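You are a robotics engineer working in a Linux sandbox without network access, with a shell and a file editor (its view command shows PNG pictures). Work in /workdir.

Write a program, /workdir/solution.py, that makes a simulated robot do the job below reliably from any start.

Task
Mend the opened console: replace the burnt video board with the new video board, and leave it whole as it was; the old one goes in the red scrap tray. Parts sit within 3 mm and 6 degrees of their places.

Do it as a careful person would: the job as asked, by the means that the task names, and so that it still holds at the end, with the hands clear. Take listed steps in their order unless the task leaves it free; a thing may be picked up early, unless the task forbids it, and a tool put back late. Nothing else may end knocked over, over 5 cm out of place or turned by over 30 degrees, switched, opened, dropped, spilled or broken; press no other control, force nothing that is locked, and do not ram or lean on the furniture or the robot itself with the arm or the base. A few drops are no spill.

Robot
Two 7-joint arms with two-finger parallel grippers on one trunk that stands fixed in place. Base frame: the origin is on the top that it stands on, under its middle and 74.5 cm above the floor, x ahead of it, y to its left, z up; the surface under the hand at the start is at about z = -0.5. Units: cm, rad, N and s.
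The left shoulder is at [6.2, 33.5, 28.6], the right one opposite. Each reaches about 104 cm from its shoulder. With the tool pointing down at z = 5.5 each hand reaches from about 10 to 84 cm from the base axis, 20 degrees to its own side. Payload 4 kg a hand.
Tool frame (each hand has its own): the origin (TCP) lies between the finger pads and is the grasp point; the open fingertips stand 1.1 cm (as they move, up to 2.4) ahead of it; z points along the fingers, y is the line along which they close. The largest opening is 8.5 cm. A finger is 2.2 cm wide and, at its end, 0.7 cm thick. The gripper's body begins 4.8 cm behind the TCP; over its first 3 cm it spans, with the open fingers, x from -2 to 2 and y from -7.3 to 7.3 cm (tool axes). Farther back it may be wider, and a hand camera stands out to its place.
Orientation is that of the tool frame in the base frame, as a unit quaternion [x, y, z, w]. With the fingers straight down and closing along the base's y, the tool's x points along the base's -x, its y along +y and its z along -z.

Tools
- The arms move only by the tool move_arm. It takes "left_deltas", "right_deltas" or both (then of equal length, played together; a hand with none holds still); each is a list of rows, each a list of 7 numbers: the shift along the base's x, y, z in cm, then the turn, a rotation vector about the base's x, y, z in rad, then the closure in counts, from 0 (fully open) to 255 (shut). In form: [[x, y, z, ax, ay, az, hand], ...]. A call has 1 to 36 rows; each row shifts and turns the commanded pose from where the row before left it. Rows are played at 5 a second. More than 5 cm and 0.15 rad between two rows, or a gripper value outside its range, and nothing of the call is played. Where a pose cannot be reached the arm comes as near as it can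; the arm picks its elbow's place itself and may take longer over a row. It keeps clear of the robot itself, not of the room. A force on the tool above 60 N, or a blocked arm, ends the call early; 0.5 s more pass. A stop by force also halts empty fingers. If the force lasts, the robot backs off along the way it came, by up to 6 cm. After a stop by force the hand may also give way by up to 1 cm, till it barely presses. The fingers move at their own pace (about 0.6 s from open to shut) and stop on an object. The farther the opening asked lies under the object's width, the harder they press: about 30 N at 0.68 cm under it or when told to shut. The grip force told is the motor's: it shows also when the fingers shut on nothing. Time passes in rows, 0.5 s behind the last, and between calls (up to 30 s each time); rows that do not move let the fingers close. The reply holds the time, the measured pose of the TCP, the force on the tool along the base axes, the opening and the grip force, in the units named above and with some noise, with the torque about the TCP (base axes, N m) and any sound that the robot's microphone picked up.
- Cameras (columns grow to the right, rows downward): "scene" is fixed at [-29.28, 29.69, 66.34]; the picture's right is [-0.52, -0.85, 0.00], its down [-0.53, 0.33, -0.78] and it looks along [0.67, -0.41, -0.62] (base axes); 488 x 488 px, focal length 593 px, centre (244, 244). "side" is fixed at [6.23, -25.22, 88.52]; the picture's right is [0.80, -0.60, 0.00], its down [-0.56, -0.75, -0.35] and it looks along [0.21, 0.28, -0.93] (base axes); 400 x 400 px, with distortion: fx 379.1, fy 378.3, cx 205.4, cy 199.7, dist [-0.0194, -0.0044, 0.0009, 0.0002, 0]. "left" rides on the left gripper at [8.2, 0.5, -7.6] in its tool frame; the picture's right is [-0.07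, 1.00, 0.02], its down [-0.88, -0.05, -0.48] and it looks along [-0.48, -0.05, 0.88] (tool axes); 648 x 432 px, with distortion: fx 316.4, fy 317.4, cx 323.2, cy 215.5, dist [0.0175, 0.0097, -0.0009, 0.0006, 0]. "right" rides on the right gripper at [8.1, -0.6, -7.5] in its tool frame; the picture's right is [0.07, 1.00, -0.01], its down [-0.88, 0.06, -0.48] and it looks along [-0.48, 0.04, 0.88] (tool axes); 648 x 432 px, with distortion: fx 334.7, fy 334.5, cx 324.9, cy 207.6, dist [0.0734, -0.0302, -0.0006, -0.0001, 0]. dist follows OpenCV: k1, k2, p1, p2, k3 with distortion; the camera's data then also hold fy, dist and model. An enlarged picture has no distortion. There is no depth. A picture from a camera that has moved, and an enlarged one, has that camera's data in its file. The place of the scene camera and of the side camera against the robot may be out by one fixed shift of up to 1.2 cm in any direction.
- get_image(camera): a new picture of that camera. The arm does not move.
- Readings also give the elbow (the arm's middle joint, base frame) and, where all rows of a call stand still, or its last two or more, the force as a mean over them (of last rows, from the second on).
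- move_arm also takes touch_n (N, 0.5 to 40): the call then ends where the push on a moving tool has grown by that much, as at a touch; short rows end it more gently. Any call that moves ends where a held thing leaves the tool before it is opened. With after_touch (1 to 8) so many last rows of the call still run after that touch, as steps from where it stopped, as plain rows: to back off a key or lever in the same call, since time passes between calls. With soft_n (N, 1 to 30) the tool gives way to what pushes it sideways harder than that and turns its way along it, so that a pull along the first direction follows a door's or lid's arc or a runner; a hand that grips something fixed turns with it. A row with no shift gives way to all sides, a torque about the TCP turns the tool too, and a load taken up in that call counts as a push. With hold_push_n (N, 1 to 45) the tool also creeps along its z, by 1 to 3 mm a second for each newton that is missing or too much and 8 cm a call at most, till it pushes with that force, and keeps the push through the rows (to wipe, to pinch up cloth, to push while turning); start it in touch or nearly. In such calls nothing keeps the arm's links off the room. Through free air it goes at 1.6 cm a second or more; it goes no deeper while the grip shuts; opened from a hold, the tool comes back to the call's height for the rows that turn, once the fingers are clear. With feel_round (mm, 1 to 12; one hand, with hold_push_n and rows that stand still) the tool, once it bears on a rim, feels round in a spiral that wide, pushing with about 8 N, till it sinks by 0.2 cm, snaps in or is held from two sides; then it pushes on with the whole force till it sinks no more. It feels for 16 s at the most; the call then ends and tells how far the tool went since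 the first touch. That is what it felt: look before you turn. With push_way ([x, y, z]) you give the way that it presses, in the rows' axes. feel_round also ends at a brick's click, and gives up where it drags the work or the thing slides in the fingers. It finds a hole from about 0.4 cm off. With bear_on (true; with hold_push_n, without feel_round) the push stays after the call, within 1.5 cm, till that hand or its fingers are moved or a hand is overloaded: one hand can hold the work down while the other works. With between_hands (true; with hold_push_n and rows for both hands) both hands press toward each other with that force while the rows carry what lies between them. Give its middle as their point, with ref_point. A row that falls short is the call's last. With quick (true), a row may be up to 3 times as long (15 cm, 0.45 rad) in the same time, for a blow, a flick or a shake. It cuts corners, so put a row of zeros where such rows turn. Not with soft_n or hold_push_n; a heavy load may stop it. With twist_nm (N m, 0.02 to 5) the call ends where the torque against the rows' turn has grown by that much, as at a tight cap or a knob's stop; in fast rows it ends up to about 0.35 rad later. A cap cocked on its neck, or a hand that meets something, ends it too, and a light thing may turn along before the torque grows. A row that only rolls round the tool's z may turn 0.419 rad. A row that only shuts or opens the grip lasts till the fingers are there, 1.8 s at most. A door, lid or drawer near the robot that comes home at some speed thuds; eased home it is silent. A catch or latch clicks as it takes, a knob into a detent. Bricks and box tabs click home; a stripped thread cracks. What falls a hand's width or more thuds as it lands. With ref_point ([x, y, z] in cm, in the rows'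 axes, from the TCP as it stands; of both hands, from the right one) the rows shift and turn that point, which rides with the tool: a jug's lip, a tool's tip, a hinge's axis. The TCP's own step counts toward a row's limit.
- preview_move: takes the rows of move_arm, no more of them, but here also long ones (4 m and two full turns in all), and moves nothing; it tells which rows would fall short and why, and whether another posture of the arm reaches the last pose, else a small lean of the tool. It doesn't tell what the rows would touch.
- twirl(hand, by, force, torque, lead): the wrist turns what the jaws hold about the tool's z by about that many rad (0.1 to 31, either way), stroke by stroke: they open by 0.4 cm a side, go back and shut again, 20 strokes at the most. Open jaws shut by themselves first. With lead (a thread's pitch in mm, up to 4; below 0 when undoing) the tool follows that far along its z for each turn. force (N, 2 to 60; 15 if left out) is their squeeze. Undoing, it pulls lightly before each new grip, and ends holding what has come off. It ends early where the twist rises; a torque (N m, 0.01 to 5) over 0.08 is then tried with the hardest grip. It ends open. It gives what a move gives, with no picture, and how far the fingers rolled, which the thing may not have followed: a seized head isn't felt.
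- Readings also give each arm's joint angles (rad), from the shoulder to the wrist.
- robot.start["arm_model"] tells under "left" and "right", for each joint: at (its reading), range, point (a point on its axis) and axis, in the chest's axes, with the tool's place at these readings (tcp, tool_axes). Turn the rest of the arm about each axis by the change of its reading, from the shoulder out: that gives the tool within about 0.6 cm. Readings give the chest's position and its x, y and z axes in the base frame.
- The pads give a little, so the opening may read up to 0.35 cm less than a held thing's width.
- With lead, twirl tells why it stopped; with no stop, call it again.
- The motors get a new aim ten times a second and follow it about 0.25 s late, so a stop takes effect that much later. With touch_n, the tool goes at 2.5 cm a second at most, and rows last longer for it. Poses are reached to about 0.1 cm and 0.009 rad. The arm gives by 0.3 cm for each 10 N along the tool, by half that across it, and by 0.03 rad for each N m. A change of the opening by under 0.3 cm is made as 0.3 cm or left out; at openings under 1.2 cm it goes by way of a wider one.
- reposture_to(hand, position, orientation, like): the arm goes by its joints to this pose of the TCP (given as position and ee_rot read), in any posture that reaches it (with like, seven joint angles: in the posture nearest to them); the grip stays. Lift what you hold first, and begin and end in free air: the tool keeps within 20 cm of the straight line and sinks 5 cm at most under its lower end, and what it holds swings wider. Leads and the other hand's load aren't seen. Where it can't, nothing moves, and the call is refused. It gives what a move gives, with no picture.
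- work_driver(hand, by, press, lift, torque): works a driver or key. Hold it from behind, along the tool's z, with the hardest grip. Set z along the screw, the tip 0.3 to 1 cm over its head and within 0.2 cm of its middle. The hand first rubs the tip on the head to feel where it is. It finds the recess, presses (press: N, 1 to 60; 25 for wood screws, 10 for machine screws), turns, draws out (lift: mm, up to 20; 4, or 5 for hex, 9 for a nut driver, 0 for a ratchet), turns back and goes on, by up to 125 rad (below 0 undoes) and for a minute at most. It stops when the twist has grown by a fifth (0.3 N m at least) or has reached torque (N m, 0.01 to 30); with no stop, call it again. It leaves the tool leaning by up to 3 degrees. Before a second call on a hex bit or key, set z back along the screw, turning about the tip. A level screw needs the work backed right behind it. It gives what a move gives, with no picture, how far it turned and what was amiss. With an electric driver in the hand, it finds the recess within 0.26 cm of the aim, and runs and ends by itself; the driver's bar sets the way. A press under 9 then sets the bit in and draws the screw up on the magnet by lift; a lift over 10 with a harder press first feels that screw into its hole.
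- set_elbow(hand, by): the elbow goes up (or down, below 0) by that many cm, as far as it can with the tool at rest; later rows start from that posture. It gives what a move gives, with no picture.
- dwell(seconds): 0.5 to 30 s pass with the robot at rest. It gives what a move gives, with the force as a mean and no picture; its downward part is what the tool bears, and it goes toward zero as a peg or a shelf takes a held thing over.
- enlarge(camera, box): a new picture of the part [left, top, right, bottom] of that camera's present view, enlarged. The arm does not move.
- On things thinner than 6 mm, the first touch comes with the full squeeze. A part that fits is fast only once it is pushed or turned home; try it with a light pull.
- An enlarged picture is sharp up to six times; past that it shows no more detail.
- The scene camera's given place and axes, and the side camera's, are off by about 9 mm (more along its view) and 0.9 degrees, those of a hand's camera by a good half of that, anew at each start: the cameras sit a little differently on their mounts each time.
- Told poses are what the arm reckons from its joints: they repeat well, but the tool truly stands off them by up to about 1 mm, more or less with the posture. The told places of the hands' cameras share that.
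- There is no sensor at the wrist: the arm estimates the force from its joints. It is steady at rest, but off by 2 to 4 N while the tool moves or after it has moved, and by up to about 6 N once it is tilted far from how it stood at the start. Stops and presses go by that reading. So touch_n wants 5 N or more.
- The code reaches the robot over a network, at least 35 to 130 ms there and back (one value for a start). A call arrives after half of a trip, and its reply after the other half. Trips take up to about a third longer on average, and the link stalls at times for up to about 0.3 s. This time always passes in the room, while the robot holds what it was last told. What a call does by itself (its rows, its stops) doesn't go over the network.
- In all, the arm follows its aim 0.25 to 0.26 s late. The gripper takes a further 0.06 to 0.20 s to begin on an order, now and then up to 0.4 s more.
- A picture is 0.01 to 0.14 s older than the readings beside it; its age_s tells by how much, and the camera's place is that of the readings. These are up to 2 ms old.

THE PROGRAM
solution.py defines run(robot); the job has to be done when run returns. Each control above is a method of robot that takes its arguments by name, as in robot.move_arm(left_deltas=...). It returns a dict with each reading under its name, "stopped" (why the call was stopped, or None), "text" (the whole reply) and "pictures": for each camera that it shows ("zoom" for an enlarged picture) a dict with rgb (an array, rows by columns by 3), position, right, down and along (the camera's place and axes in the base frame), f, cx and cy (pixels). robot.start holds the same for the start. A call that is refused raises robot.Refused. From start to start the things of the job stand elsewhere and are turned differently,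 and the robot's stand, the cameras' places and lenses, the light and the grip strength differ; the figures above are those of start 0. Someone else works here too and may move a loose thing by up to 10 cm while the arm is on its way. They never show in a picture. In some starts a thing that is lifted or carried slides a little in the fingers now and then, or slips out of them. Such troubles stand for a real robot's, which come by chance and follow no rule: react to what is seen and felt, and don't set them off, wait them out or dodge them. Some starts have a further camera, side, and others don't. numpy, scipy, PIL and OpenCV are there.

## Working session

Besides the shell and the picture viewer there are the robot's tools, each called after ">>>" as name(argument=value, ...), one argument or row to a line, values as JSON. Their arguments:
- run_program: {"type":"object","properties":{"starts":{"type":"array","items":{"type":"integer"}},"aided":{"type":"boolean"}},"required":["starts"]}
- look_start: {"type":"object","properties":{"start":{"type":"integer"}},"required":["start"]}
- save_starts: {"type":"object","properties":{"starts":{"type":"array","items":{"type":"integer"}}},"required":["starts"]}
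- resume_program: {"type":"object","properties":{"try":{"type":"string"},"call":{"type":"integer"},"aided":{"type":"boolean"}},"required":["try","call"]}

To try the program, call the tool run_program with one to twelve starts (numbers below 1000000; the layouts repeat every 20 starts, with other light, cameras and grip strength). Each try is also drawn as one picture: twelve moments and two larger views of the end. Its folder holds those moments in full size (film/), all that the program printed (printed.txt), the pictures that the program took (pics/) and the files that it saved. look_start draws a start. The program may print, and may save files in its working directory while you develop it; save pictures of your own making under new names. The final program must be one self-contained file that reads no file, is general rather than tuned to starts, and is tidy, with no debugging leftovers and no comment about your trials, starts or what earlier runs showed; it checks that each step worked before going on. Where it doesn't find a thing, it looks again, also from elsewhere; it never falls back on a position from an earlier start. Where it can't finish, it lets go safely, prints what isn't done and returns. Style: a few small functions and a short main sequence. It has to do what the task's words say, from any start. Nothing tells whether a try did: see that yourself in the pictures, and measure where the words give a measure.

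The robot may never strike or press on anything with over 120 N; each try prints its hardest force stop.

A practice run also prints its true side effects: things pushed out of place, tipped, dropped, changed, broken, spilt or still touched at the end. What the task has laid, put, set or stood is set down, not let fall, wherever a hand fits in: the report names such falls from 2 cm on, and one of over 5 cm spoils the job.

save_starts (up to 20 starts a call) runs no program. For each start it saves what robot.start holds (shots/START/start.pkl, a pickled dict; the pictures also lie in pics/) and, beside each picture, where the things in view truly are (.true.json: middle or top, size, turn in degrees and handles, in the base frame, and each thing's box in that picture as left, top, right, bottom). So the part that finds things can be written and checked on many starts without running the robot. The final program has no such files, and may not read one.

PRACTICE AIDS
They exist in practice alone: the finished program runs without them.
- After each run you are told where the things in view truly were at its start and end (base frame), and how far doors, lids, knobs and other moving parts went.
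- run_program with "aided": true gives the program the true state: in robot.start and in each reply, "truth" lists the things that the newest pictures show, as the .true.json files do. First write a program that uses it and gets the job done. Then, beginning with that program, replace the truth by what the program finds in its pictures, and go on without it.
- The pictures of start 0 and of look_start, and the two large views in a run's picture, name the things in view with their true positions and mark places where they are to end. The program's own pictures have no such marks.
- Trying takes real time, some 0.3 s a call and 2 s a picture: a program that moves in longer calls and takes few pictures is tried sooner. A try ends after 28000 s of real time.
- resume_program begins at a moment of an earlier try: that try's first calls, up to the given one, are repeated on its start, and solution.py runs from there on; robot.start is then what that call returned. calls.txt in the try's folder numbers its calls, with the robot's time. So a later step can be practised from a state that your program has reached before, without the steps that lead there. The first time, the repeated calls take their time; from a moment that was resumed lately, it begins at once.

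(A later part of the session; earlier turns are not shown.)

```bash
cd /workdir && wc -l src/*.py && cat src/a_geometry.py src/b_vision.py
```

```text
  203 src/a_geometry.py
  270 src/b_vision.py
  165 src/c_things.py
  279 src/d_arms.py
  527 src/e_job.py
 1444 total
"""Replace the burnt video board of an opened console.

Lengths are in cm, poses are 4 x 4 matrices in the base frame. A part's frame lies in the middle
of its underside, with x along its length and the video port or window toward -y. The console's
frame is that of the seated shield can.
"""
import re
from contextlib import contextmanager, suppress
from itertools import product

import cv2
import numpy as np
from numpy.linalg import inv, norm
from scipy.optimize import least_squares
from scipy.spatial import ConvexHull, cKDTree
from scipy.spatial.transform import Rotation

UP = np.array([0.0, 0.0, 1.0])


class Trouble(Exception):
    """A step did not work out."""


class NotFound(Trouble):
    """A thing, or a way to it, is not where it was looked for."""


# ---------------------------------------------------------------- poses

def frame(position=(0, 0, 0), rotvec=(0, 0, 0)):
    pose = np.eye(4)
    pose[:3, :3] = cv2.Rodrigues(np.array(rotvec, float))[0]
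    pose[:3, 3] = position
    return pose


def shift(x=0.0, y=0.0, z=0.0):
    return frame((x, y, z))


def turn(x=0.0, y=0.0, z=0.0):
    return frame(rotvec=(x, y, z))


def place(pose, points):
    return np.asarray(points, float) @ pose[:3, :3].T + pose[:3, 3]


def unit(vectors):
    return vectors / (norm(vectors, axis=-1, keepdims=True) + 1e-12)


def heading(pose):
    return np.arctan2(pose[1, 0], pose[0, 0])


def level(position, yaw):
    return frame(position, (0, 0, yaw))


def raised(pose, height):
    """The pose, lifted to that height if it is lower."""
    return shift(z=max(0.0, height - pose[2, 3])) @ pose


def tilt(pose):
    return np.arccos(np.clip(pose[2, 2], -1, 1))


def difference(start, end):
    """Shift and rotation vector that lead from one pose to another."""
    rotation = Rotation.from_matrix(end[:3, :3] @ start[:3, :3].T)
    return end[:3, 3] - start[:3, 3], rotation.as_rotvec()


def close(one, other, cm, rad):
    way, rotvec = difference(one, other)
    return norm(way) <= cm and norm(rotvec) <= rad


def circle(count):
    return np.linspace(-np.pi, np.pi, count, endpoint=False)


def square_grid(pose, cells, cell):
    """Points of the pose's x-y plane, so many cells to each side of its origin."""
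    x, y = np.meshgrid(*[np.arange(-cells, cells + 1) * cell] * 2)
    return place(pose, np.stack([x, y, 0 * x], -1))


# ---------------------------------------------------------------- shapes

class Shape:
    """A thing made of boxes (colour, x range, y range, z range, edge radius) and level circles.

    A box whose radius is None is only a patch of colour.
    """

    def __init__(self, boxes, circles=(), scale=1.0):
        self.boxes, self.circles, self.scale = boxes, circles, scale
        self.colours = [box[0] for box in boxes]
        self.low, self.high = scale * np.array([box[1:4] for box in boxes]).transpose(2, 0, 1)
        self.middle = (self.low.min(0) + self.high.max(0)) / 2
        self.radius = norm(self.high.max(0) - self.middle)
        self.corners = np.array([corner for low, high in zip(self.low, self.high)
                                 for corner in product(*zip(low, high))])

    def scaled(self, scale):
        return Shape(self.boxes, self.circles, scale)

    def resting(self, attitude, spot):
        """The pose in which the thing, so turned, lies on a level top with its middle over spot."""
        rotation = attitude[:3, :3]
        pose = attitude.copy()
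        pose[:3, 3] = spot - rotation @ self.middle
        pose[2, 3] = spot[2] - (self.corners @ rotation[2]).min()
        return pose

    def covers(self, pose, points, rim=0.0):
        """Which of the boxes lie under or over each point, give or take a rim."""
        points = place(inv(pose), points)[..., None, :2]
        return np.maximum(self.low[:, :2] - points, points - self.high[:, :2]).max(-1) < rim

    def distance(self, pose, points):
        points = place(inv(pose), points)[..., None, :]
        return norm(points - np.clip(points, self.low, self.high), axis=-1).min(-1)

    def first_hit(self, pose, eye, points):
        """For rays from the eye to the points: the box met first (-1: none), and at what share."""
        back = inv(pose)
        start = place(back, eye)
        rate = (1 / (place(back, points) - start + 1e-9)).T
        first, index = np.full(rate.shape[1:], np.inf), np.full(rate.shape[1:], -1)
        for number, (low, high) in enumerate(zip(self.low - start, self.high - start)):
            slabs = [(r * a, r * b) for r, a, b in zip(rate, low, high)]
            enter = np.maximum.reduce([np.minimum(*slab) for slab in slabs])
            leave = np.minimum.reduce([np.maximum(*slab) for slab in slabs])
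            met = (enter < leave) & (leave > 0) & (enter < first)
            first[met], index[met] = enter[met], number
        return index.T, first.T

    def edges(self, eye, spacing=0.09):
        """Points and tangents of the edges that face an eye, all in the thing's own frame."""
        points, tangents = [], []
        for box, low, high in zip(self.boxes, self.low, self.high):
            if box[4] is None:
                continue
            radius = box[4] * self.scale
            ends = np.array([low + radius, high - radius])
            for axis, i, j in product(range(3), (0, 1), (0, 1)):
                a, b = (axis + 1) % 3, (axis + 2) % 3
                outward = np.zeros(3)
                outward[[a, b]] = 2 * i - 1, 2 * j - 1
                along = np.arange(ends[0, axis] + spacing, ends[1, axis] - spacing / 2, spacing)
                line = np.zeros((len(along), 3))
                line[:, axis], line[:, a], line[:, b] = along, ends[i, a], ends[j, b]
                seen = [(eye[a] - ends[i, a]) * outward[a], (eye[b] - ends[j, b]) * outward[b]]
                if max(seen) > 0:
                    side = unit(np.cross(np.eye(3)[axis], eye - line))
                    side *= np.sign(side @ outward)[:, None]
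                    points.append(line + radius * (unit(outward) if min(seen) > 0 else side))
                    tangents.append(np.tile(np.eye(3)[axis], (len(line), 1)))
        ring = np.c_[np.cos(circle(28)), np.sin(circle(28)), np.zeros(28)]
        for *middle, radius in self.scale * np.reshape(self.circles, (-1, 4)):
            points.append(middle + radius * ring)
            tangents.append(np.cross(UP, ring))
        return np.concatenate(points), np.concatenate(tangents)


def video_board(card_colour, block_colour, *patches):
    return Shape([(card_colour, (-2.2, 2.2), (-1.5, 1.5), (0, 0.16), 0),
                  (block_colour, (-1.6, 1.6), (-0.21, 1.2), (0.15, 1.34), 0.08),
                  ("grey", (-0.82, 0.82), (-1.5, -0.54), (0.16, 0.85), 0), *patches],
                 circles=[(-1.7, -0.8, 0.16, 0.21), (1.7, -0.8, 0.16, 0.21)])


NEW_BOARD = video_board("blue", "cream")
BURNT_BOARD = video_board("charred", "grey",
                          ("blotched", (-1.4, 1.4), (-0.1, 1.1), (1.3, 1.341), None),
                          ("blue", (-2.2, 2.2), (-1.5, 1.5), (-0.001, 0), None))
CAN = Shape([("grey", (-2.7, 2.7), (-2.1, 2.1), (0, 2.1), 0.08),
             ("mottled", (-2.7, 2.7), (-2.1, 2.1), (-0.001, 0), None),
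             ("grey", (-2.3, 2.3), (-1.7, 1.7), (-0.002, 0), None)])
CAN_VENTS = np.array([(0.6 * i, 0.6 * j, 2.1) for j in range(-2, 3) for i in range(-3, 4)])
SOCKET = Shape([("grey", (-2, 2), (-1.3, 1.3), (0, 0.28), 0.03),
                ("grey", (-1.34, 1.34), (0.21, 0.82), (0.28, 0.285), 0)],
               circles=[(-1.7, -0.8, 0.98, 0.095), (1.7, -0.8, 0.98, 0.095)])
CONSOLE = Shape([("green", (-17.1, 7.1), (-2.7, 14.5), (-0.1, 0.0), 0),
                 ("grey", (-17.5, 7.5), (-3.1, 14.9), (-1.7, -0.05), 0),
                 *[("grey", (x, x + 0.3), (-3.1, 14.9), (0, 0.6), 0) for x in (-17.5, 7.2)],
                 *[("grey", (-17.5, 7.5), (y, y + 0.3), (0, 0.6), 0) for y in (-3.1, 14.6)],
                 ("grey", (-16.2, -7.0), (-1.8, 8.2), (0, 0.3), 0),
                 ("grey", (-13.4, -9.8), (0.7, 5.7), (0, 1.1), 0),
                 ("grey", (-16.3, -5.7), (10.0, 13.8), (0, 2.6), 0),
                 ("yellow", (-13.6, -8.4), (10.6, 13.1), (2.5, 2.65), 0),
                 ("grey", (0.0, 5.0), (7.8, 12.8), (0, 3.2), 0),
                 ("grey", (-2.4, 2.4), (-1.8, 1.8), (0, 1.65), 0)])
TRAY = Shape([("red", (-5.5, 5.5), (-4.5, 4.5), (0, 2.4), 0)])
SOCKET_TOP = 0.3
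CASE_DEPTH = 1.7


# ---------------------------------------------------------------- pictures

def ramp(values, zero, one):
    return np.clip((values - zero) / (one - zero), 0, 1)


def likeness(rgb):
    """How much each pixel looks like each named colour, from 0 to 1."""
    r, g, b = np.log(np.float32(rgb) + 8).transpose(2, 0, 1)
    cool, bluish, light = g - r, b - g, g - np.median(g)
    plain = ramp(abs(cool), 0.25, 0.13)
    mottled = ramp(cv2.blur(abs(g - cv2.blur(g, (3, 3))), (5, 5)), 0.04, 0.08)
    grey = plain * ramp(abs(bluish + 0.05), 0.35, 0.2)
    cream = plain * ramp(abs(bluish + 0.2), 0.3, 0.15) * ramp(light, -0.9, -0.4)
    pale = np.maximum(cream, grey * ramp(light, -0.2, 0.2))
    green = 0.4 * ramp(cool, 0, 0.1) + 0.6 * ramp(cool, 0.1, 0.3) * ramp(bluish, -0.1, -0.25)
    blue = ramp(bluish - 0.25 * cool, 0.04, 0.2) * ramp(cool, -0.3, -0.15)
    red = ramp(cool, -0.35, -0.55) * ramp(bluish - cool, 0, 0.15)
    brown = ramp(cool, -0.08, -0.2) * ramp(bluish - 0.5 * cool, 0.05, -0.05) * (1 - red)
    return {
        "mat": ramp(cool, 0.12, 0.2) * ramp(abs(bluish), 0.28, 0.2),
        "green": np.maximum(green, 0.4 * pale),  # glare turns a circuit board pale
        "blue": np.maximum(blue, 0.4 * pale),
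        "yellow": ramp(bluish, -0.65, -0.9) * ramp(abs(cool + 0.1), 0.35, 0.25),
        "charred": np.maximum.reduce([brown, blue, 0.8 * grey]) * (0.3 + 0.7 * mottled),
        "blotched": np.maximum(brown, 0.5 * grey) * mottled,
        "red": red, "grey": grey, "cream": cream, "pale": pale, "mottled": mottled,
    }


class Picture:
    """A picture freed of distortion, with the pose of its camera."""

    def __init__(self, data):
        self.rgb = np.ascontiguousarray(data["rgb"], np.uint8)
        self.focal = np.array([data["f"], data.get("fy", data["f"])])
        self.centre = np.array([data["cx"], data["cy"]]) - 0.5
        axes = Rotation.from_matrix(np.c_[data["right"], data["down"], data["along"]])
        self.pose = frame(data["position"], axes.as_rotvec())
        self.screens = []
        if data.get("dist") is not None:
            lens = np.r_[np.c_[np.diag(self.focal), self.centre], [UP]]
            self.rgb = cv2.undistort(self.rgb, lens, np.array(data["dist"], float))

    @property
    def eye(self):
        return self.pose[:3, 3]

    def project(self, points):
        seen = place(inv(self.pose), points)
        return seen[..., :2] / np.maximum(seen[..., 2:], 0.01) * self.focal + self.centre

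    def pixels_per_cm(self, point):
        return self.focal[0] / max(place(inv(self.pose), point)[2], 1.0)

    def sample(self, pixels, blur=0.6):
        smooth = cv2.GaussianBlur(self.rgb.astype(np.float32), (0, 0), blur)
        return cv2.remap(smooth, pixels.astype(np.float32), None, cv2.INTER_LINEAR,
                         borderMode=cv2.BORDER_REPLICATE)

    def shows(self, points):
        """Which points lie within the picture and not behind the fingers or their load."""
        pixels = self.project(points)
        shown = ((pixels > 3) & (pixels < np.array(self.rgb.shape[1::-1]) - 4)).all(-1)
        for shape, pose in self.screens:
            shown &= shape.first_hit(pose, self.eye, points)[1] > 1
        return shown

    def colours_at(self, grid):
        """Colour likeness at a grid of points, and which of them are in view."""
        cell = norm(grid[0, 1] - grid[0, 0]) * self.pixels_per_cm(grid.mean((0, 1)))
        rgb = self.sample(self.project(grid), np.clip(cell / 3, 0.5, 3))
        return likeness(rgb), self.shows(grid)


# ---------------------------------------------------------------- finding things

class Mat:
    """The job mat as far as it has been seen. The things of the job lie on it."""

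    def __init__(self, pictures):
        self.height = 0.0
        self.outline = np.zeros((0, 2))
        for picture in pictures:
            self.extend(picture)

    def extend(self, picture, cell=0.5):
        grid = square_grid(shift(40, 0, self.height), 130, cell)
        colours, shown = picture.colours_at(grid)
        mask = ((colours["mat"] > 0.5) & shown).astype(np.uint8)
        mask = cv2.morphologyEx(mask, cv2.MORPH_OPEN, np.ones((5, 5)))
        count, labels = cv2.connectedComponents(mask)
        for patch in (grid[labels == label, :2] for label in range(1, count)):
            joined = self.holds(patch).sum() * cell ** 2 > 20
            if joined or (not picture.screens and len(patch) * cell ** 2 > 200):
                points = np.concatenate([self.outline, patch])
                self.outline = points[ConvexHull(points).vertices]

    def holds(self, points, rim=0.0):
        if not len(self.outline):
            return np.zeros(points.shape[:-1], bool)
        sides = ConvexHull(self.outline).equations
        return (points[..., :2] @ sides[:, :2].T + sides[:, 2]).max(-1) < rim

    @property
    def middle(self):
        return np.r_[(self.outline.min(0) + self.outline.max(0)) / 2, self.height]

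    def spots(self, spacing):
        grid = square_grid(frame(self.middle), int(45 / spacing), spacing)
        return grid[self.holds(grid)]


def match_colours(shape, picture, spot, reach, attitudes, allowed=None):
    """Slide the thing, in each attitude, round a spot: (score, pose) pairs, the best first."""
    cells = 24
    cell = 1.1 * shape.radius / cells
    slide = int(reach / cell) + 1
    grid = square_grid(frame(spot + UP * (shape.middle[2] - shape.low[:, 2].min())),
                       cells + slide, cell)
    colours, shown = picture.colours_at(grid)
    if allowed:
        shown &= allowed(grid)
    votes = {name: np.float32((2 * colours[name] - 0.8) * shown) for name in shape.colours}
    if "cream" in votes:  # a pale thing has to stand out, or paper and glare would pass for it
        votes["around"] = np.float32(-0.5 * colours["pale"] * shown)
    footprint = np.prod(np.ptp(shape.corners, axis=0)[:2]) / cell ** 2
    found = []
    for attitude in attitudes:
        pose = shape.resting(attitude, spot)
        boxes = shape.first_hit(pose, picture.eye, grid[slide:-slide, slide:-slide])[0]
        names = np.array(shape.colours + ["around"])[boxes]
        scores = sum(cv2.matchTemplate(vote, np.float32(names == name), cv2.TM_CCORR)
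                     for name, vote in votes.items())
        _, best, _, where = cv2.minMaxLoc(scores)
        found.append((best / footprint, shift(*cell * np.subtract(where, slide)) @ pose))
    return sorted(found, key=lambda pair: -pair[0])


def nearest_edges(shape, picture, pose, reach):
    """Visible edge points of the thing, their normals in the picture and the edges found there."""
    points, tangents = shape.edges(place(inv(pose), picture.eye))
    world = place(pose, points)
    buried = (1 - shape.first_hit(pose, picture.eye, world)[1]) * norm(world - picture.eye, axis=1)
    seen = picture.shows(world) & (buried < 0.12)
    points, tangents = points[seen], tangents[seen]
    if len(points) < 30:
        raise NotFound("too little of the part is in view")
    pixels = picture.project(world[seen])
    along = unit(picture.project(place(pose, points + 0.01 * tangents)) - pixels)
    normals = along[:, ::-1] * (1, -1)
    density = picture.pixels_per_cm(pose[:3, 3])
    steps = np.arange(-int(reach * density) - 3, int(reach * density) + 4)
    across = pixels[:, None] + steps[:, None] * normals[:, None]
    strips = np.concatenate([across + k * 0.02 * density * along[:, None] for k in (-1, 0, 1)])
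    profile = np.log(picture.sample(strips, 0.8) + 40).reshape(3, *across.shape[:2], 3).mean(0)
    slope = norm(profile[:, 2:] - profile[:, :-2], axis=2)
    before, here, after = slope[:, :-2], slope[:, 1:-1], slope[:, 2:]
    steps = steps[2:-2]
    merit = np.sqrt(here) * np.exp(-(steps / (reach * density)) ** 2)
    best = np.arange(len(points)), (merit * (here >= before) * (here >= after)).argmax(1)
    bend = np.maximum(2 * here[best] - before[best] - after[best], 1e-6)
    offsets = steps[best[1]] + np.clip((after[best] - before[best]) / bend / 2, -1, 1)
    return points, normals / density, pixels + offsets[:, None] * normals, here[best] > 0.07


def fit_edges(shape, picture, guess, reach, free_axes):
    """Fit the thing's edges to the picture: (share of the edges that agree, pose).

    The guess may be off by reach and turned about its free axes, such as "xz".
    """
    play = np.array([1, 1, 1] + [0.3 if axis in free_axes else 0.002 for axis in "xyz"])
    change = np.zeros(6)

    def posed(values):
        return guess @ frame(values[:3], values[3:])

    for span in np.geomspace(reach, 0.05, 7):
        points, normals, targets, clear = nearest_edges(shape, picture, posed(change), span)

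        def gaps(values):
            return ((picture.project(place(posed(values), points)) - targets) * normals).sum(1)

        slopes = 1e4 * np.array([gaps(change + step) - gaps(change) for step in np.eye(6) / 1e4]).T
        stiffness = np.diag((2 * span / play) ** 2)
        for _ in range(4):
            gap = gaps(change)
            weighted = slopes.T * clear / (1 + (3 * gap / span) ** 2)
            change -= np.linalg.solve(weighted @ slopes + stiffness,
                                      weighted @ gap + stiffness @ change)
    return np.mean(clear & (abs(gaps(change)) < 0.025)), posed(change)


def dark_spots(picture, size):
    """Middles of the round dark spots that are about that many pixels wide."""
    grey = cv2.GaussianBlur(picture.rgb.mean(2).astype(np.float32), (0, 0), max(0.6, size / 10))
    window = np.ones((int(size * 1.5) | 1,) * 2, np.uint8)
    ground = cv2.morphologyEx(grey, cv2.MORPH_CLOSE, window)
    dark = (ground - grey) / (ground + 8)
    mask = (dark > 0.12) & (dark > 0.5 * cv2.dilate(dark, window))
    _, _, stats, middles = cv2.connectedComponentsWithStats(mask.astype(np.uint8))
    wide, tall, area = stats[:, 2:].T
    return middles[(area > 0.2 * size ** 2) & (area > 0.5 * wide * tall)
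                   & (np.maximum(wide, tall) < 1.8 * size)]


def find_vents(picture, near):
    """The grid of vents on the can's top: (points of CAN_VENTS, their pixels), or None."""
    spots = dark_spots(picture, 0.2 * picture.pixels_per_cm(near))
    if len(spots) < 32:
        return None
    tree, grid = cKDTree(spots), np.round(CAN_VENTS[:, :2] / 0.6)
    for middle, neighbours in zip(spots, tree.query(spots, 10)[1]):
        for a, b in product(spots[neighbours[1:]] - middle, repeat=2):
            if a[1] * b[0] - a[0] * b[1] < 0.7 * norm(a) * norm(b):
                continue
            expected = middle + grid @ (a, b)
            for ring, needed in ((1, 8), (2, 21), (3, 32)):
                gaps, index = tree.query(expected)
                used = (gaps < 0.25 * min(norm(a), norm(b))) & (abs(grid).max(1) <= ring)
                if used.sum() < needed:
                    break
                warp = cv2.findHomography(grid[used], spots[index[used]])[0]
                expected = cv2.perspectiveTransform(grid[None], warp)[0]
            else:
                return CAN_VENTS[used], spots[index[used]]
    return None


def vents_like(picture, guess):
    """The vents, numbered the way round that is nearest to the guessed pose of the can."""
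    found = find_vents(picture, place(guess, CAN_VENTS.mean(0)))
    if found is None:
        raise NotFound("the shield can is not where it was expected")
    points, pixels = found
    expected = picture.project(place(guess, points))
    if ((expected - expected.mean(0)) * pixels).sum() < 0:
        points = points * (-1, -1, 1)
    return points, pixels


def fit_vents(picture, guess, scale):
    """The pose of the can from one picture."""
    points, pixels = vents_like(picture, guess)

    def gaps(v):
        vents = place(guess @ frame(v[:3], v[3:]), points * scale)
        return (picture.project(vents) - pixels).ravel()

    fit = least_squares(gaps, np.zeros(6))
    return guess @ frame(fit.x[:3], fit.x[3:])


def fit_camera(views, guess):
    """From several views of the level can: the camera's error on its mount, can pose and scale."""
    def gaps(v):
        error, can = frame(v[:3], v[3:6]), level(v[6:9], v[9])
        result = [v[:3] / 3, v[3:6] / 0.05]
        for picture, points, pixels in views:
            as_told = picture.pose @ inv(error) @ inv(picture.pose) @ can
            gap = picture.project(place(as_told, points * v[10])) - pixels
            result.append((gap - 0.97 * gap.mean(0)).ravel())  # a whole view shares the arm's error
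        return np.concatenate(result)

    fit = least_squares(gaps, np.r_[np.zeros(6), guess[:3, 3], heading(guess), 1.0])
    if np.std(fit.fun) > 0.3 or norm(fit.x[:3]) > 2:
        raise Trouble("the views of the shield can disagree")
    return frame(fit.x[:3], fit.x[3:6]), level(fit.x[6:9], fit.x[9]), fit.x[10]
```

```bash
cd /workdir && cat src/c_things.py src/d_arms.py
```

```text
# ---------------------------------------------------------------- the things of the job

HEADINGS = [turn(z=angle) for angle in circle(36)]
FACES = [turn(x=quarters * np.pi / 2) for quarters in (0, -2, -1, 1)]
LEANS = (0, -0.3, 0.3, -0.6, 0.6)
SWINGS = [turn(x=x) for x in LEANS]
TILTS = [turn(z=z) @ turn(y=y) @ swing for z in (-0.2, 0, 0.2) for y in LEANS for swing in SWINGS]
DOWN = turn(x=np.pi)
SEARCH = 5.0


def fingertip(opening):
    """How far the fingertips stand ahead of the TCP."""
    return np.sqrt(5.75 ** 2 - (opening / 2 - 0.55) ** 2) - 3.3


class Thing:
    """A thing and the pose in which it was last seen."""
    least_likeness = 0.3

    def __init__(self, name, shape):
        self.name, self.shape, self.pose = name, shape, None
        self.fallen = False

    @property
    def middle(self):
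        return place(self.pose, self.shape.middle)

    def spot(self, hand, ground, allowed=None):
        """Find the thing by its colours, near a point of the ground; if it fell, on any face."""
        picture = hand.zoom(self, ground, self.shape.radius + SEARCH)
        for face in FACES if self.fallen else FACES[:1]:
            turns, tried = [yaw @ face for yaw in HEADINGS], []
            for score, pose in match_colours(self.shape, picture, ground, SEARCH, turns, allowed):
                fresh = all(norm((pose - old)[:3, 3]) > 2.5 for old in tried)
                if fresh and score > self.least_likeness:
                    tried.append(pose)
                    self.pose = pose
                    with suppress(NotFound):
                        return self.confirm(hand)
        raise NotFound(f"the {self.name} is not where it was expected")

    def confirm(self, hand):
        """A large thing is told by its colours alone."""


class Part(Thing):
    """A thing that sits in the console's seat, so high over the main board."""

    def __init__(self, name, shape, seat_height):
        super().__init__(name, shape)
        self.seat_height = seat_height
        self.hemmed_in = False

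    @property
    def quarters(self):
        """By how many quarter turns about its length the part has tipped over, from -2 to 1."""
        return round(np.arctan2(self.pose[2, 1], self.pose[2, 2]) / (np.pi / 2) + 2) % 4 - 2

    @property
    def face(self):
        return turn(x=self.quarters * np.pi / 2)

    @property
    def top(self):
        """The middle of the uppermost face, in the part's own frame."""
        box = self.shape.high[:, 2].argmax()
        return np.r_[(self.shape.low + self.shape.high)[box, :2] / 2, self.shape.high[box, 2]]

    def seat(self, console):
        return console @ shift(z=self.seat_height * self.shape.scale)

    def guesses(self, picture, held):
        """Starts for the edge fit: first as if little had changed, then by the colours."""
        steady, loose = ("", "x") if held else ("z", "xyz")
        yield self.pose, 0.12, steady
        yield self.pose, 0.3, steady
        yield self.pose, 0.25, loose
        for x, y in [] if held else product((-0.3, 0.3), repeat=2):
            yield self.pose @ shift(x, y), 0.25, steady
        ground = np.r_[self.middle[:2], place(self.pose, self.shape.corners)[:, 2].min()]
        for way_round in [self.pose] if held else [self.pose, turn(z=np.pi) @ self.pose]:
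            attitudes = [way_round @ lean for lean in (SWINGS if held else TILTS)]
            for _, pose in match_colours(self.shape, picture, ground, 1.5, attitudes)[:5]:
                yield pose, 0.25, loose
                yield frame(unit(picture.eye - pose[:3, 3])) @ pose, 0.25, loose

    def measure(self, hand):
        """Bring the pose up to date with a close look. A new tilt has to fit clearly better."""
        picture = hand.zoom(self, self.middle, self.shape.radius + 0.3)
        fits = []
        for guess, reach, free_axes in self.guesses(picture, hand.load is self):
            share, pose = fit_edges(self.shape, picture, guess, reach, free_axes)
            fits.append((share - 0.1 * ("x" in free_axes), pose))
            if fits[-1][0] > 0.75:
                break
        share, pose = max(fits, key=lambda fit: fit[0])
        if share < (0.65 if self.quarters else 0.5):
            raise NotFound(f"the {self.name} is not where it was expected")
        self.pose = pose

    def confirm(self, hand):
        self.measure(hand)


class Board(Part):
    """A video board. It is held by the ends of its block."""
    length, grip_point, leeway = 3.2, (0, 0.65, 0.54), 1.0
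    least_likeness = 0.2

    def confirm(self, hand):
        """The edges have to fit, and only the burnt board's block is mottled on top."""
        self.measure(hand)
        top = square_grid(self.pose @ frame(self.top), 8, 0.13)[5:-5]
        colours, _ = hand.zoom(self, self.middle, self.shape.radius).colours_at(top)
        mottled = colours["mottled"].mean() > 0.5
        if not self.quarters and mottled != ("blotched" in self.shape.colours):
            raise NotFound(f"this is not the {self.name}")


class Can(Part):
    """The shield can. It is held by its ends and, while upright, told by its vents."""
    length, grip_point, leeway = 5.4, (0, 0, 0.95), 1.4

    def spot(self, hand, ground, allowed=None):
        """Both ends look alike, so the can is taken to lie the way round that it last did."""
        guess = level(ground, heading(self.pose))
        with suppress(NotFound):
            self.pose = fit_vents(hand.zoom(self, ground + UP, SEARCH + 2), guess, self.shape.scale)
            if abs(self.pose[2, 3] - ground[2]) < 3.5:  # else it is the can shown on the leaflet
                return
        super().spot(hand, ground, allowed)
        if self.pose[:3, 0] @ guess[:3, 0] < 0:
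            self.pose = self.pose @ turn(z=np.pi)

    def measure(self, hand):
        if self.quarters:
            super().measure(hand)
        else:
            self.pose = fit_vents(hand.zoom(self, self.middle, 3.5), self.pose, self.shape.scale)


def pinch(point, span, yaw, lean=0.0, slide=0.0):
    """The pose of the tool whose fingertips close on a span about a point."""
    return level(point, yaw) @ turn(y=lean) @ shift(slide, 0, fingertip(span)) @ DOWN


def grips(part):
    """The two proper poses of the tool on a part: camera on the side of the port, and opposite."""
    scale = part.shape.scale
    return [pinch(scale * np.array(part.grip_point), scale * part.length, yaw)
            for yaw in (-np.pi / 2, np.pi / 2)]


def makeshift_grips(part):
    """(pose of the tool, span) pairs that pinch a part along or across, as it lies."""
    corners = place(part.face, part.shape.corners)
    floor = corners[:, 2].max() - 0.7 * part.top[2]
    rim = corners[corners[:, 2] > floor, :2]
    middle = np.r_[(rim.min(0) + rim.max(0)) / 2, floor]
    ways = zip(circle(4), np.ptp(rim, axis=0)[[1, 0, 1, 0]])
    return [(inv(part.face) @ pinch(middle, span, yaw, lean, slide), span)
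            for slide, lean, (yaw, span) in product((0, -0.7, 0.7), LEANS[:3], ways)]


# ---------------------------------------------------------------- arms

UPPER_ARM, FOREARM, HAND_LENGTH = 42.08, 31.43, 30.95
HAND_BALLS = np.array([(0, 4.3, -6, 2.7), (0, -4.3, -6, 2.7), (0, 0, -9, 4.2), (0, 0, -14, 4.6),
                       (0, 0, -20, 4.6), (0, 0, -26, 5), (8.7, 0, -8.7, 2.6), (5.5, 2.5, -16.5, 3),
                       (5.5, -2.5, -16.5, 3), (-4.5, 0, -12, 2.5)])
STAND_BALLS = np.array([(0, 0, 6, 9)] + [(6, y, z, 7) for y in (-33, 33) for z in (4, 14, 24)])
AMPLE_ROOM = 4.0
SIDEWAYS_STIFFNESS = 50.0
TOUCH = 6
SHUT = 255


def gap(balls, others):
    """The least distance between two sets of balls (x, y, z, radius)."""
    return (norm(balls[:, None, :3] - others[:, :3], axis=2) - balls[:, 3:] - others[:, 3]).min()


def finger_balls(pose, opening):
    """Balls that cover the fingers, which grow thicker toward the hand."""
    middles = [(x, side * (opening / 2 + max(0.35, back / 2 - 0.5)), fingertip(opening) - back)
               for x in (-0.75, 0, 0.75) for side in (-1, 1) for back in np.arange(0.35, 4, 0.6)]
    return np.c_[place(pose, middles), np.full(len(middles), 0.35)]


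def choose(options, room):
    """The option that leaves the most room."""
    rooms = [room(option) for option in options]
    if max(rooms, default=-np.inf) < -3:
        raise NotFound("there is no safe way to get there")
    return options[np.argmax(rooms)]


class Arm:
    """The geometry of one arm, always with its elbow up."""

    def __init__(self, start, side, mat):
        self.mat = mat
        self.mirror = 1 if side == "left" else -1
        model = start["arm_model"][side]
        self.shoulder = np.array(model["point"][0]) * (1, 1, 0) + start["chest position"]
        self.wrist_limits = np.minimum(np.array(model["range"])[4:, 1], (1.7, np.pi, np.pi))
        self.walls = None

    def bound_room(self):
        """Free room is a funnel over the mat, as steep as the leaflet, and up to the shoulder."""
        ring = np.c_[np.cos(circle(12)), np.sin(circle(12))]
        foot = np.r_[self.mat.outline, self.mat.outline - 8 * unit(self.mat.middle[:2])]
        top = np.r_[(foot[:, None] + 10 * ring).reshape(-1, 2), self.shoulder[:2] + 10 * ring]
        layers = (foot, -2), (top, 25), (top, 99)
        self.walls = ConvexHull([(x, y, z) for layer, z in layers for x, y in layer]).equations

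    def bearing(self, point):
        return np.arctan2(point[1] - self.shoulder[1], point[0] - self.shoulder[0])

    def stretch(self, pose):
        return norm(place(pose, -HAND_LENGTH * UP) - self.shoulder)

    def posture(self, pose):
        """The joint angles for a pose of the tool, and balls that cover the arm in it."""
        wrist, stretch = place(pose, -HAND_LENGTH * UP), self.stretch(pose)
        bend = np.arccos(np.clip((stretch ** 2 - UPPER_ARM ** 2 - FOREARM ** 2)
                                 / (2 * UPPER_ARM * FOREARM), -1, 1))
        pitch = (np.arccos((wrist - self.shoulder)[2] / stretch)
                 - np.arctan2(FOREARM * np.sin(bend), UPPER_ARM + FOREARM * np.cos(bend)))
        upper = level(self.shoulder, self.bearing(wrist)) @ turn(y=pitch)
        rest = inv(upper @ turn(y=bend)) @ pose @ turn(z=np.pi)
        angles = np.array([-self.bearing(wrist), pitch, 0, bend, np.arctan2(rest[1, 2], rest[0, 2]),
                           tilt(rest), np.arctan2(rest[2, 1], -rest[2, 0])])
        angles[::2] *= self.mirror
        elbow = place(upper, UPPER_ARM * UP)
        links = np.r_[np.linspace(self.shoulder, elbow, 7)[3:-1], np.linspace(elbow, wrist, 6)]
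        return angles, np.r_[np.c_[links, np.full(len(links), 5.0)],
                             np.c_[place(pose, HAND_BALLS[:, :3]), HAND_BALLS[:, 3]]]

    def balls(self, poses):
        return np.concatenate([self.posture(pose)[1] for pose in poses])

    def room(self, poses):
        """How many cm the arm keeps from the walls, the stand and its limits in all these poses."""
        room = AMPLE_ROOM
        for pose in poses:
            angles, balls = self.posture(pose)
            beyond_walls = balls[:, :3] @ self.walls[:, :3].T + self.walls[:, 3] + balls[:, 3:]
            room = min(room, 3 * (self.stretch(pose) - 27), 3 * (71.3 - self.stretch(pose)),
                       15 * (self.wrist_limits - abs(angles[4:])).min() - 5, 20 * angles[5] - 4,
                       gap(balls, STAND_BALLS) + 1, -beyond_walls.max())
        return room

    def roll(self, pose):
        return -self.mirror * self.posture(pose)[0][6]

    def over(self, position, roll):
        """The tool pointing down with the wrist so rolled. It leans only where reach demands."""
        for lean in sorted(np.linspace(-0.6, 0.6, 25), key=abs):
            pose = level(position, self.bearing(position)) @ turn(y=lean) @ turn(z=roll) @ DOWN
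            if 28.4 < self.stretch(pose) < 70:
                break
        return pose

    def route(self, start, end):
        """Poses along the straight way, with the wrist turning where there is most room."""
        way = end[:3, 3] - start[:3, 3]
        shares = np.linspace(0, 1, int(norm(way) / 10) + 2)
        first, last = np.clip([self.roll(start), self.roll(end)], -2.9, 2.9)
        return max(([self.over(start[:3, 3] + share * way, first + share ** delay * (last - first))
                     for share in shares] for delay in (1, 0.1, 10)), key=self.room)


class Hand(Arm):
    """One arm with its gripper and camera."""

    def __init__(self, robot, side, mat):
        super().__init__(robot.start, side, mat)
        self.robot, self.side = robot, side
        self.other = None
        self.closure = 0
        self.load, self.grip, self.span = None, None, None
        self.latched = False
        self.setbacks = []
        self.note(robot.start)
        self.camera = Picture(robot.start["pictures"][side])
        self.camera.pose = inv(self.pose) @ self.camera.pose
        self.camera_error = np.eye(4)

    def note(self, reply):
        rotvec = Rotation.from_quat(reply[self.side + "_ee_rot"]).as_rotvec()
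        self.note_pose(frame(reply[self.side + "_position"], rotvec))
        self.width = reply[self.side + "_width"]
        self.force = np.array(reply[self.side + "_force"])
        for sound in re.findall("snap|click|pop", str(reply.get("heard"))):
            self.latched = sound != "pop"

    def note_pose(self, pose):
        self.pose = pose
        if self.load:
            self.load.pose = pose @ inv(self.grip)

    def check_load(self):
        part = self.load
        if part and abs(self.width - self.span) > 0.5:
            self.load, part.fallen = None, True
            raise Trouble(f"the {part.name} is not between the fingers")

    def act(self, control, **arguments):
        """Run a control of the robot, take in its readings and tell whether it was stopped."""
        try:
            reply = control(**arguments)
        except self.robot.Refused as refusal:
            raise Trouble(f"a call was refused: {refusal}") from refusal
        for hand in (self, self.other):
            hand.note(reply)
        for hand in (self, self.other):
            hand.check_load()
        if reply["stopped"] and not {"touch_n", "feel_round"} & set(arguments):
            raise Trouble(f"a move was stopped: {reply['stopped']}")
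        return bool(reply["stopped"])

    def move(self, target, step=3.0, rest=1, **options):
        """Go straight to a pose and tell whether a touch ended the move."""
        way, rotvec = difference(self.pose, target)
        count = min(int(max(norm(way) / step, norm(rotvec) / 0.1)) + 1, 36 - rest)
        rows = [[*(np.r_[way, rotvec] / count).tolist(), self.closure]] * count
        rows += [[0] * 6 + [self.closure]] * rest
        return self.act(self.robot.move_arm, **{self.side + "_deltas": rows}, **options)

    def glide(self, target):
        """Go to a nearby pose by the joints, which keeps the elbow up."""
        start, (way, rotvec) = self.pose, difference(self.pose, target)
        count = int(max(norm(way) / 12, tilt(inv(start) @ target) / 0.35)) + 1
        if close(start, target, 0.2, 0.03):
            return
        for share in np.arange(1, count + 1) / count:
            pose = frame(start[:3, 3] + share * way, share * rotvec) @ frame(-start[:3, 3]) @ start
            self.act(self.robot.reposture_to, hand=self.side, position=pose[:3, 3].tolist(),
                     orientation=Rotation.from_matrix(pose[:3, :3]).as_quat().tolist(),
                     like=self.posture(pose)[0].tolist())

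    def strain(self, way):
        """Pull (1) or push (-1) harder and harder until something gives, then ease off."""
        start, slack, asked = self.pose, self.force, np.zeros(3)
        while (self.latched == (way > 0) and abs(self.force[2]) < 44 and abs(asked[2]) < 3.5
               and abs(self.pose[2, 3] - start[2, 3]) < 0.4):
            step = 0.3 * way * UP + (self.force - slack) * (1, 1, 0) / SIDEWAYS_STIFFNESS
            self.move(frame(step) @ self.pose, step=0.1)
            asked += step
        self.move(frame((self.pose - start)[:3, 3] - asked) @ self.pose, step=0.3)

    def lift(self, height, **options):
        return self.move(shift(z=height) @ self.pose, **options)

    def open(self, width=8.5):
        closure = float(SHUT * (1 - min(width, 8.5) / 8.5))
        if closure != self.closure:
            self.closure = closure
            self.move(self.pose, rest=3)

    def travel(self, target, height=None, crowded=False):
        """Go up to a height, over to the target and down; the other hand steps aside first."""
        height = self.mat.height + 11 if height is None else height
        height = max(height, self.pose[2, 3], target[2, 3])
        route = self.route(raised(self.pose, height), raised(target, height)) + [target]
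        if not crowded:
            self.other.step_aside(self.balls([self.pose] + route))
        for pose in route:
            self.glide(pose)
        self.move(target)

    def step_aside(self, swept):
        if self.load or gap(self.balls([self.pose]), swept) > 3:
            return
        places = [self.over(spot + height * UP, roll) for spot in self.mat.spots(7)
                  for height in (14, 24) for roll in (-2.2, -1.1, 0, 1.1, 2.2)]
        self.travel(choose(places, lambda pose: (
            min(self.room([pose]), gap(self.balls([pose]), swept) / 2 - 3) - self.effort(pose))),
            crowded=True)

    def effort(self, pose):
        way, roll = norm((pose - self.pose)[:3, 3]), self.roll(pose) - self.roll(self.pose)
        return 0.01 * way + 0.2 * abs(roll)

    def misgivings(self, poses):
        """Poses in which a step went wrong count against a plan, so the next try differs."""
        return 1.5 * sum(any(close(pose, old, 5, 0.25) for pose in poses) for old in self.setbacks)

    def viewpoint(self, point, distance, yaw, pitch=0.0):
        """The pose from which the camera looks straight at a point."""
        aim = place(self.camera.pose, distance * UP)
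        return level(point, yaw) @ turn(y=-pitch) @ DOWN @ frame(-aim)

    def best_view(self, point, distance):
        views = [self.viewpoint(point, distance, yaw, pitch)
                 for pitch in (0, 0.25, -0.25) for yaw in circle(16)]
        return choose(views, lambda pose: (
            self.room([pose]) - self.effort(pose) - 4 * tilt(pose @ DOWN)))

    def picture(self, data, subject=None):
        """A picture of this hand's camera, knowing what the fingers and their load hide."""
        picture = Picture(data)
        self.note_pose(picture.pose @ inv(self.camera.pose))
        picture.pose = picture.pose @ self.camera_error
        half = self.width / 2
        fingers = Shape([("grey", (-1.2, 1.2), sides, (-4, fingertip(self.width) + 0.1), 0)
                         for sides in ((half - 0.05, half + 1), (-half - 1, 0.05 - half))]
                        + [("grey", (-2, 2), (-7.3, 7.3), (-9, -2), 0)])
        picture.screens = [(fingers, self.pose)]
        if self.load and self.load is not subject:
            picture.screens.append((self.load.shape, self.load.pose))
        return picture

    def look(self):
        return self.picture(self.robot.get_image(camera=self.side)["pictures"][self.side])

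    def zoom(self, subject, point, radius):
        """An enlarged picture of what lies within a radius of a point."""
        point = place(inv(self.pose), point)
        size = np.array(self.camera.rgb.shape[1::-1])
        half = size * np.clip(radius * self.camera.pixels_per_cm(point) / size[1], 1 / 12, 1 / 2)
        middle = np.clip(self.camera.project(point), half, size - half)
        box = np.r_[middle - half, middle + half].astype(int).tolist()
        reply = self.robot.enlarge(camera=self.side, box=box)
        return self.picture(reply["pictures"]["zoom"], subject)

    def grasp(self, part, grip, span):
        self.open(0)
        self.load, self.grip, self.span = part, grip, span
        self.check_load()

    def look_at_load(self):
        """See how the load really sits in the fingers."""
        self.load.measure(self)
        self.grip = inv(self.load.pose) @ self.pose

    def release(self):
        part, self.load = self.load, None
        self.open(self.width + part.leeway)
        self.move(self.pose @ shift(z=-3), step=1.0)
```

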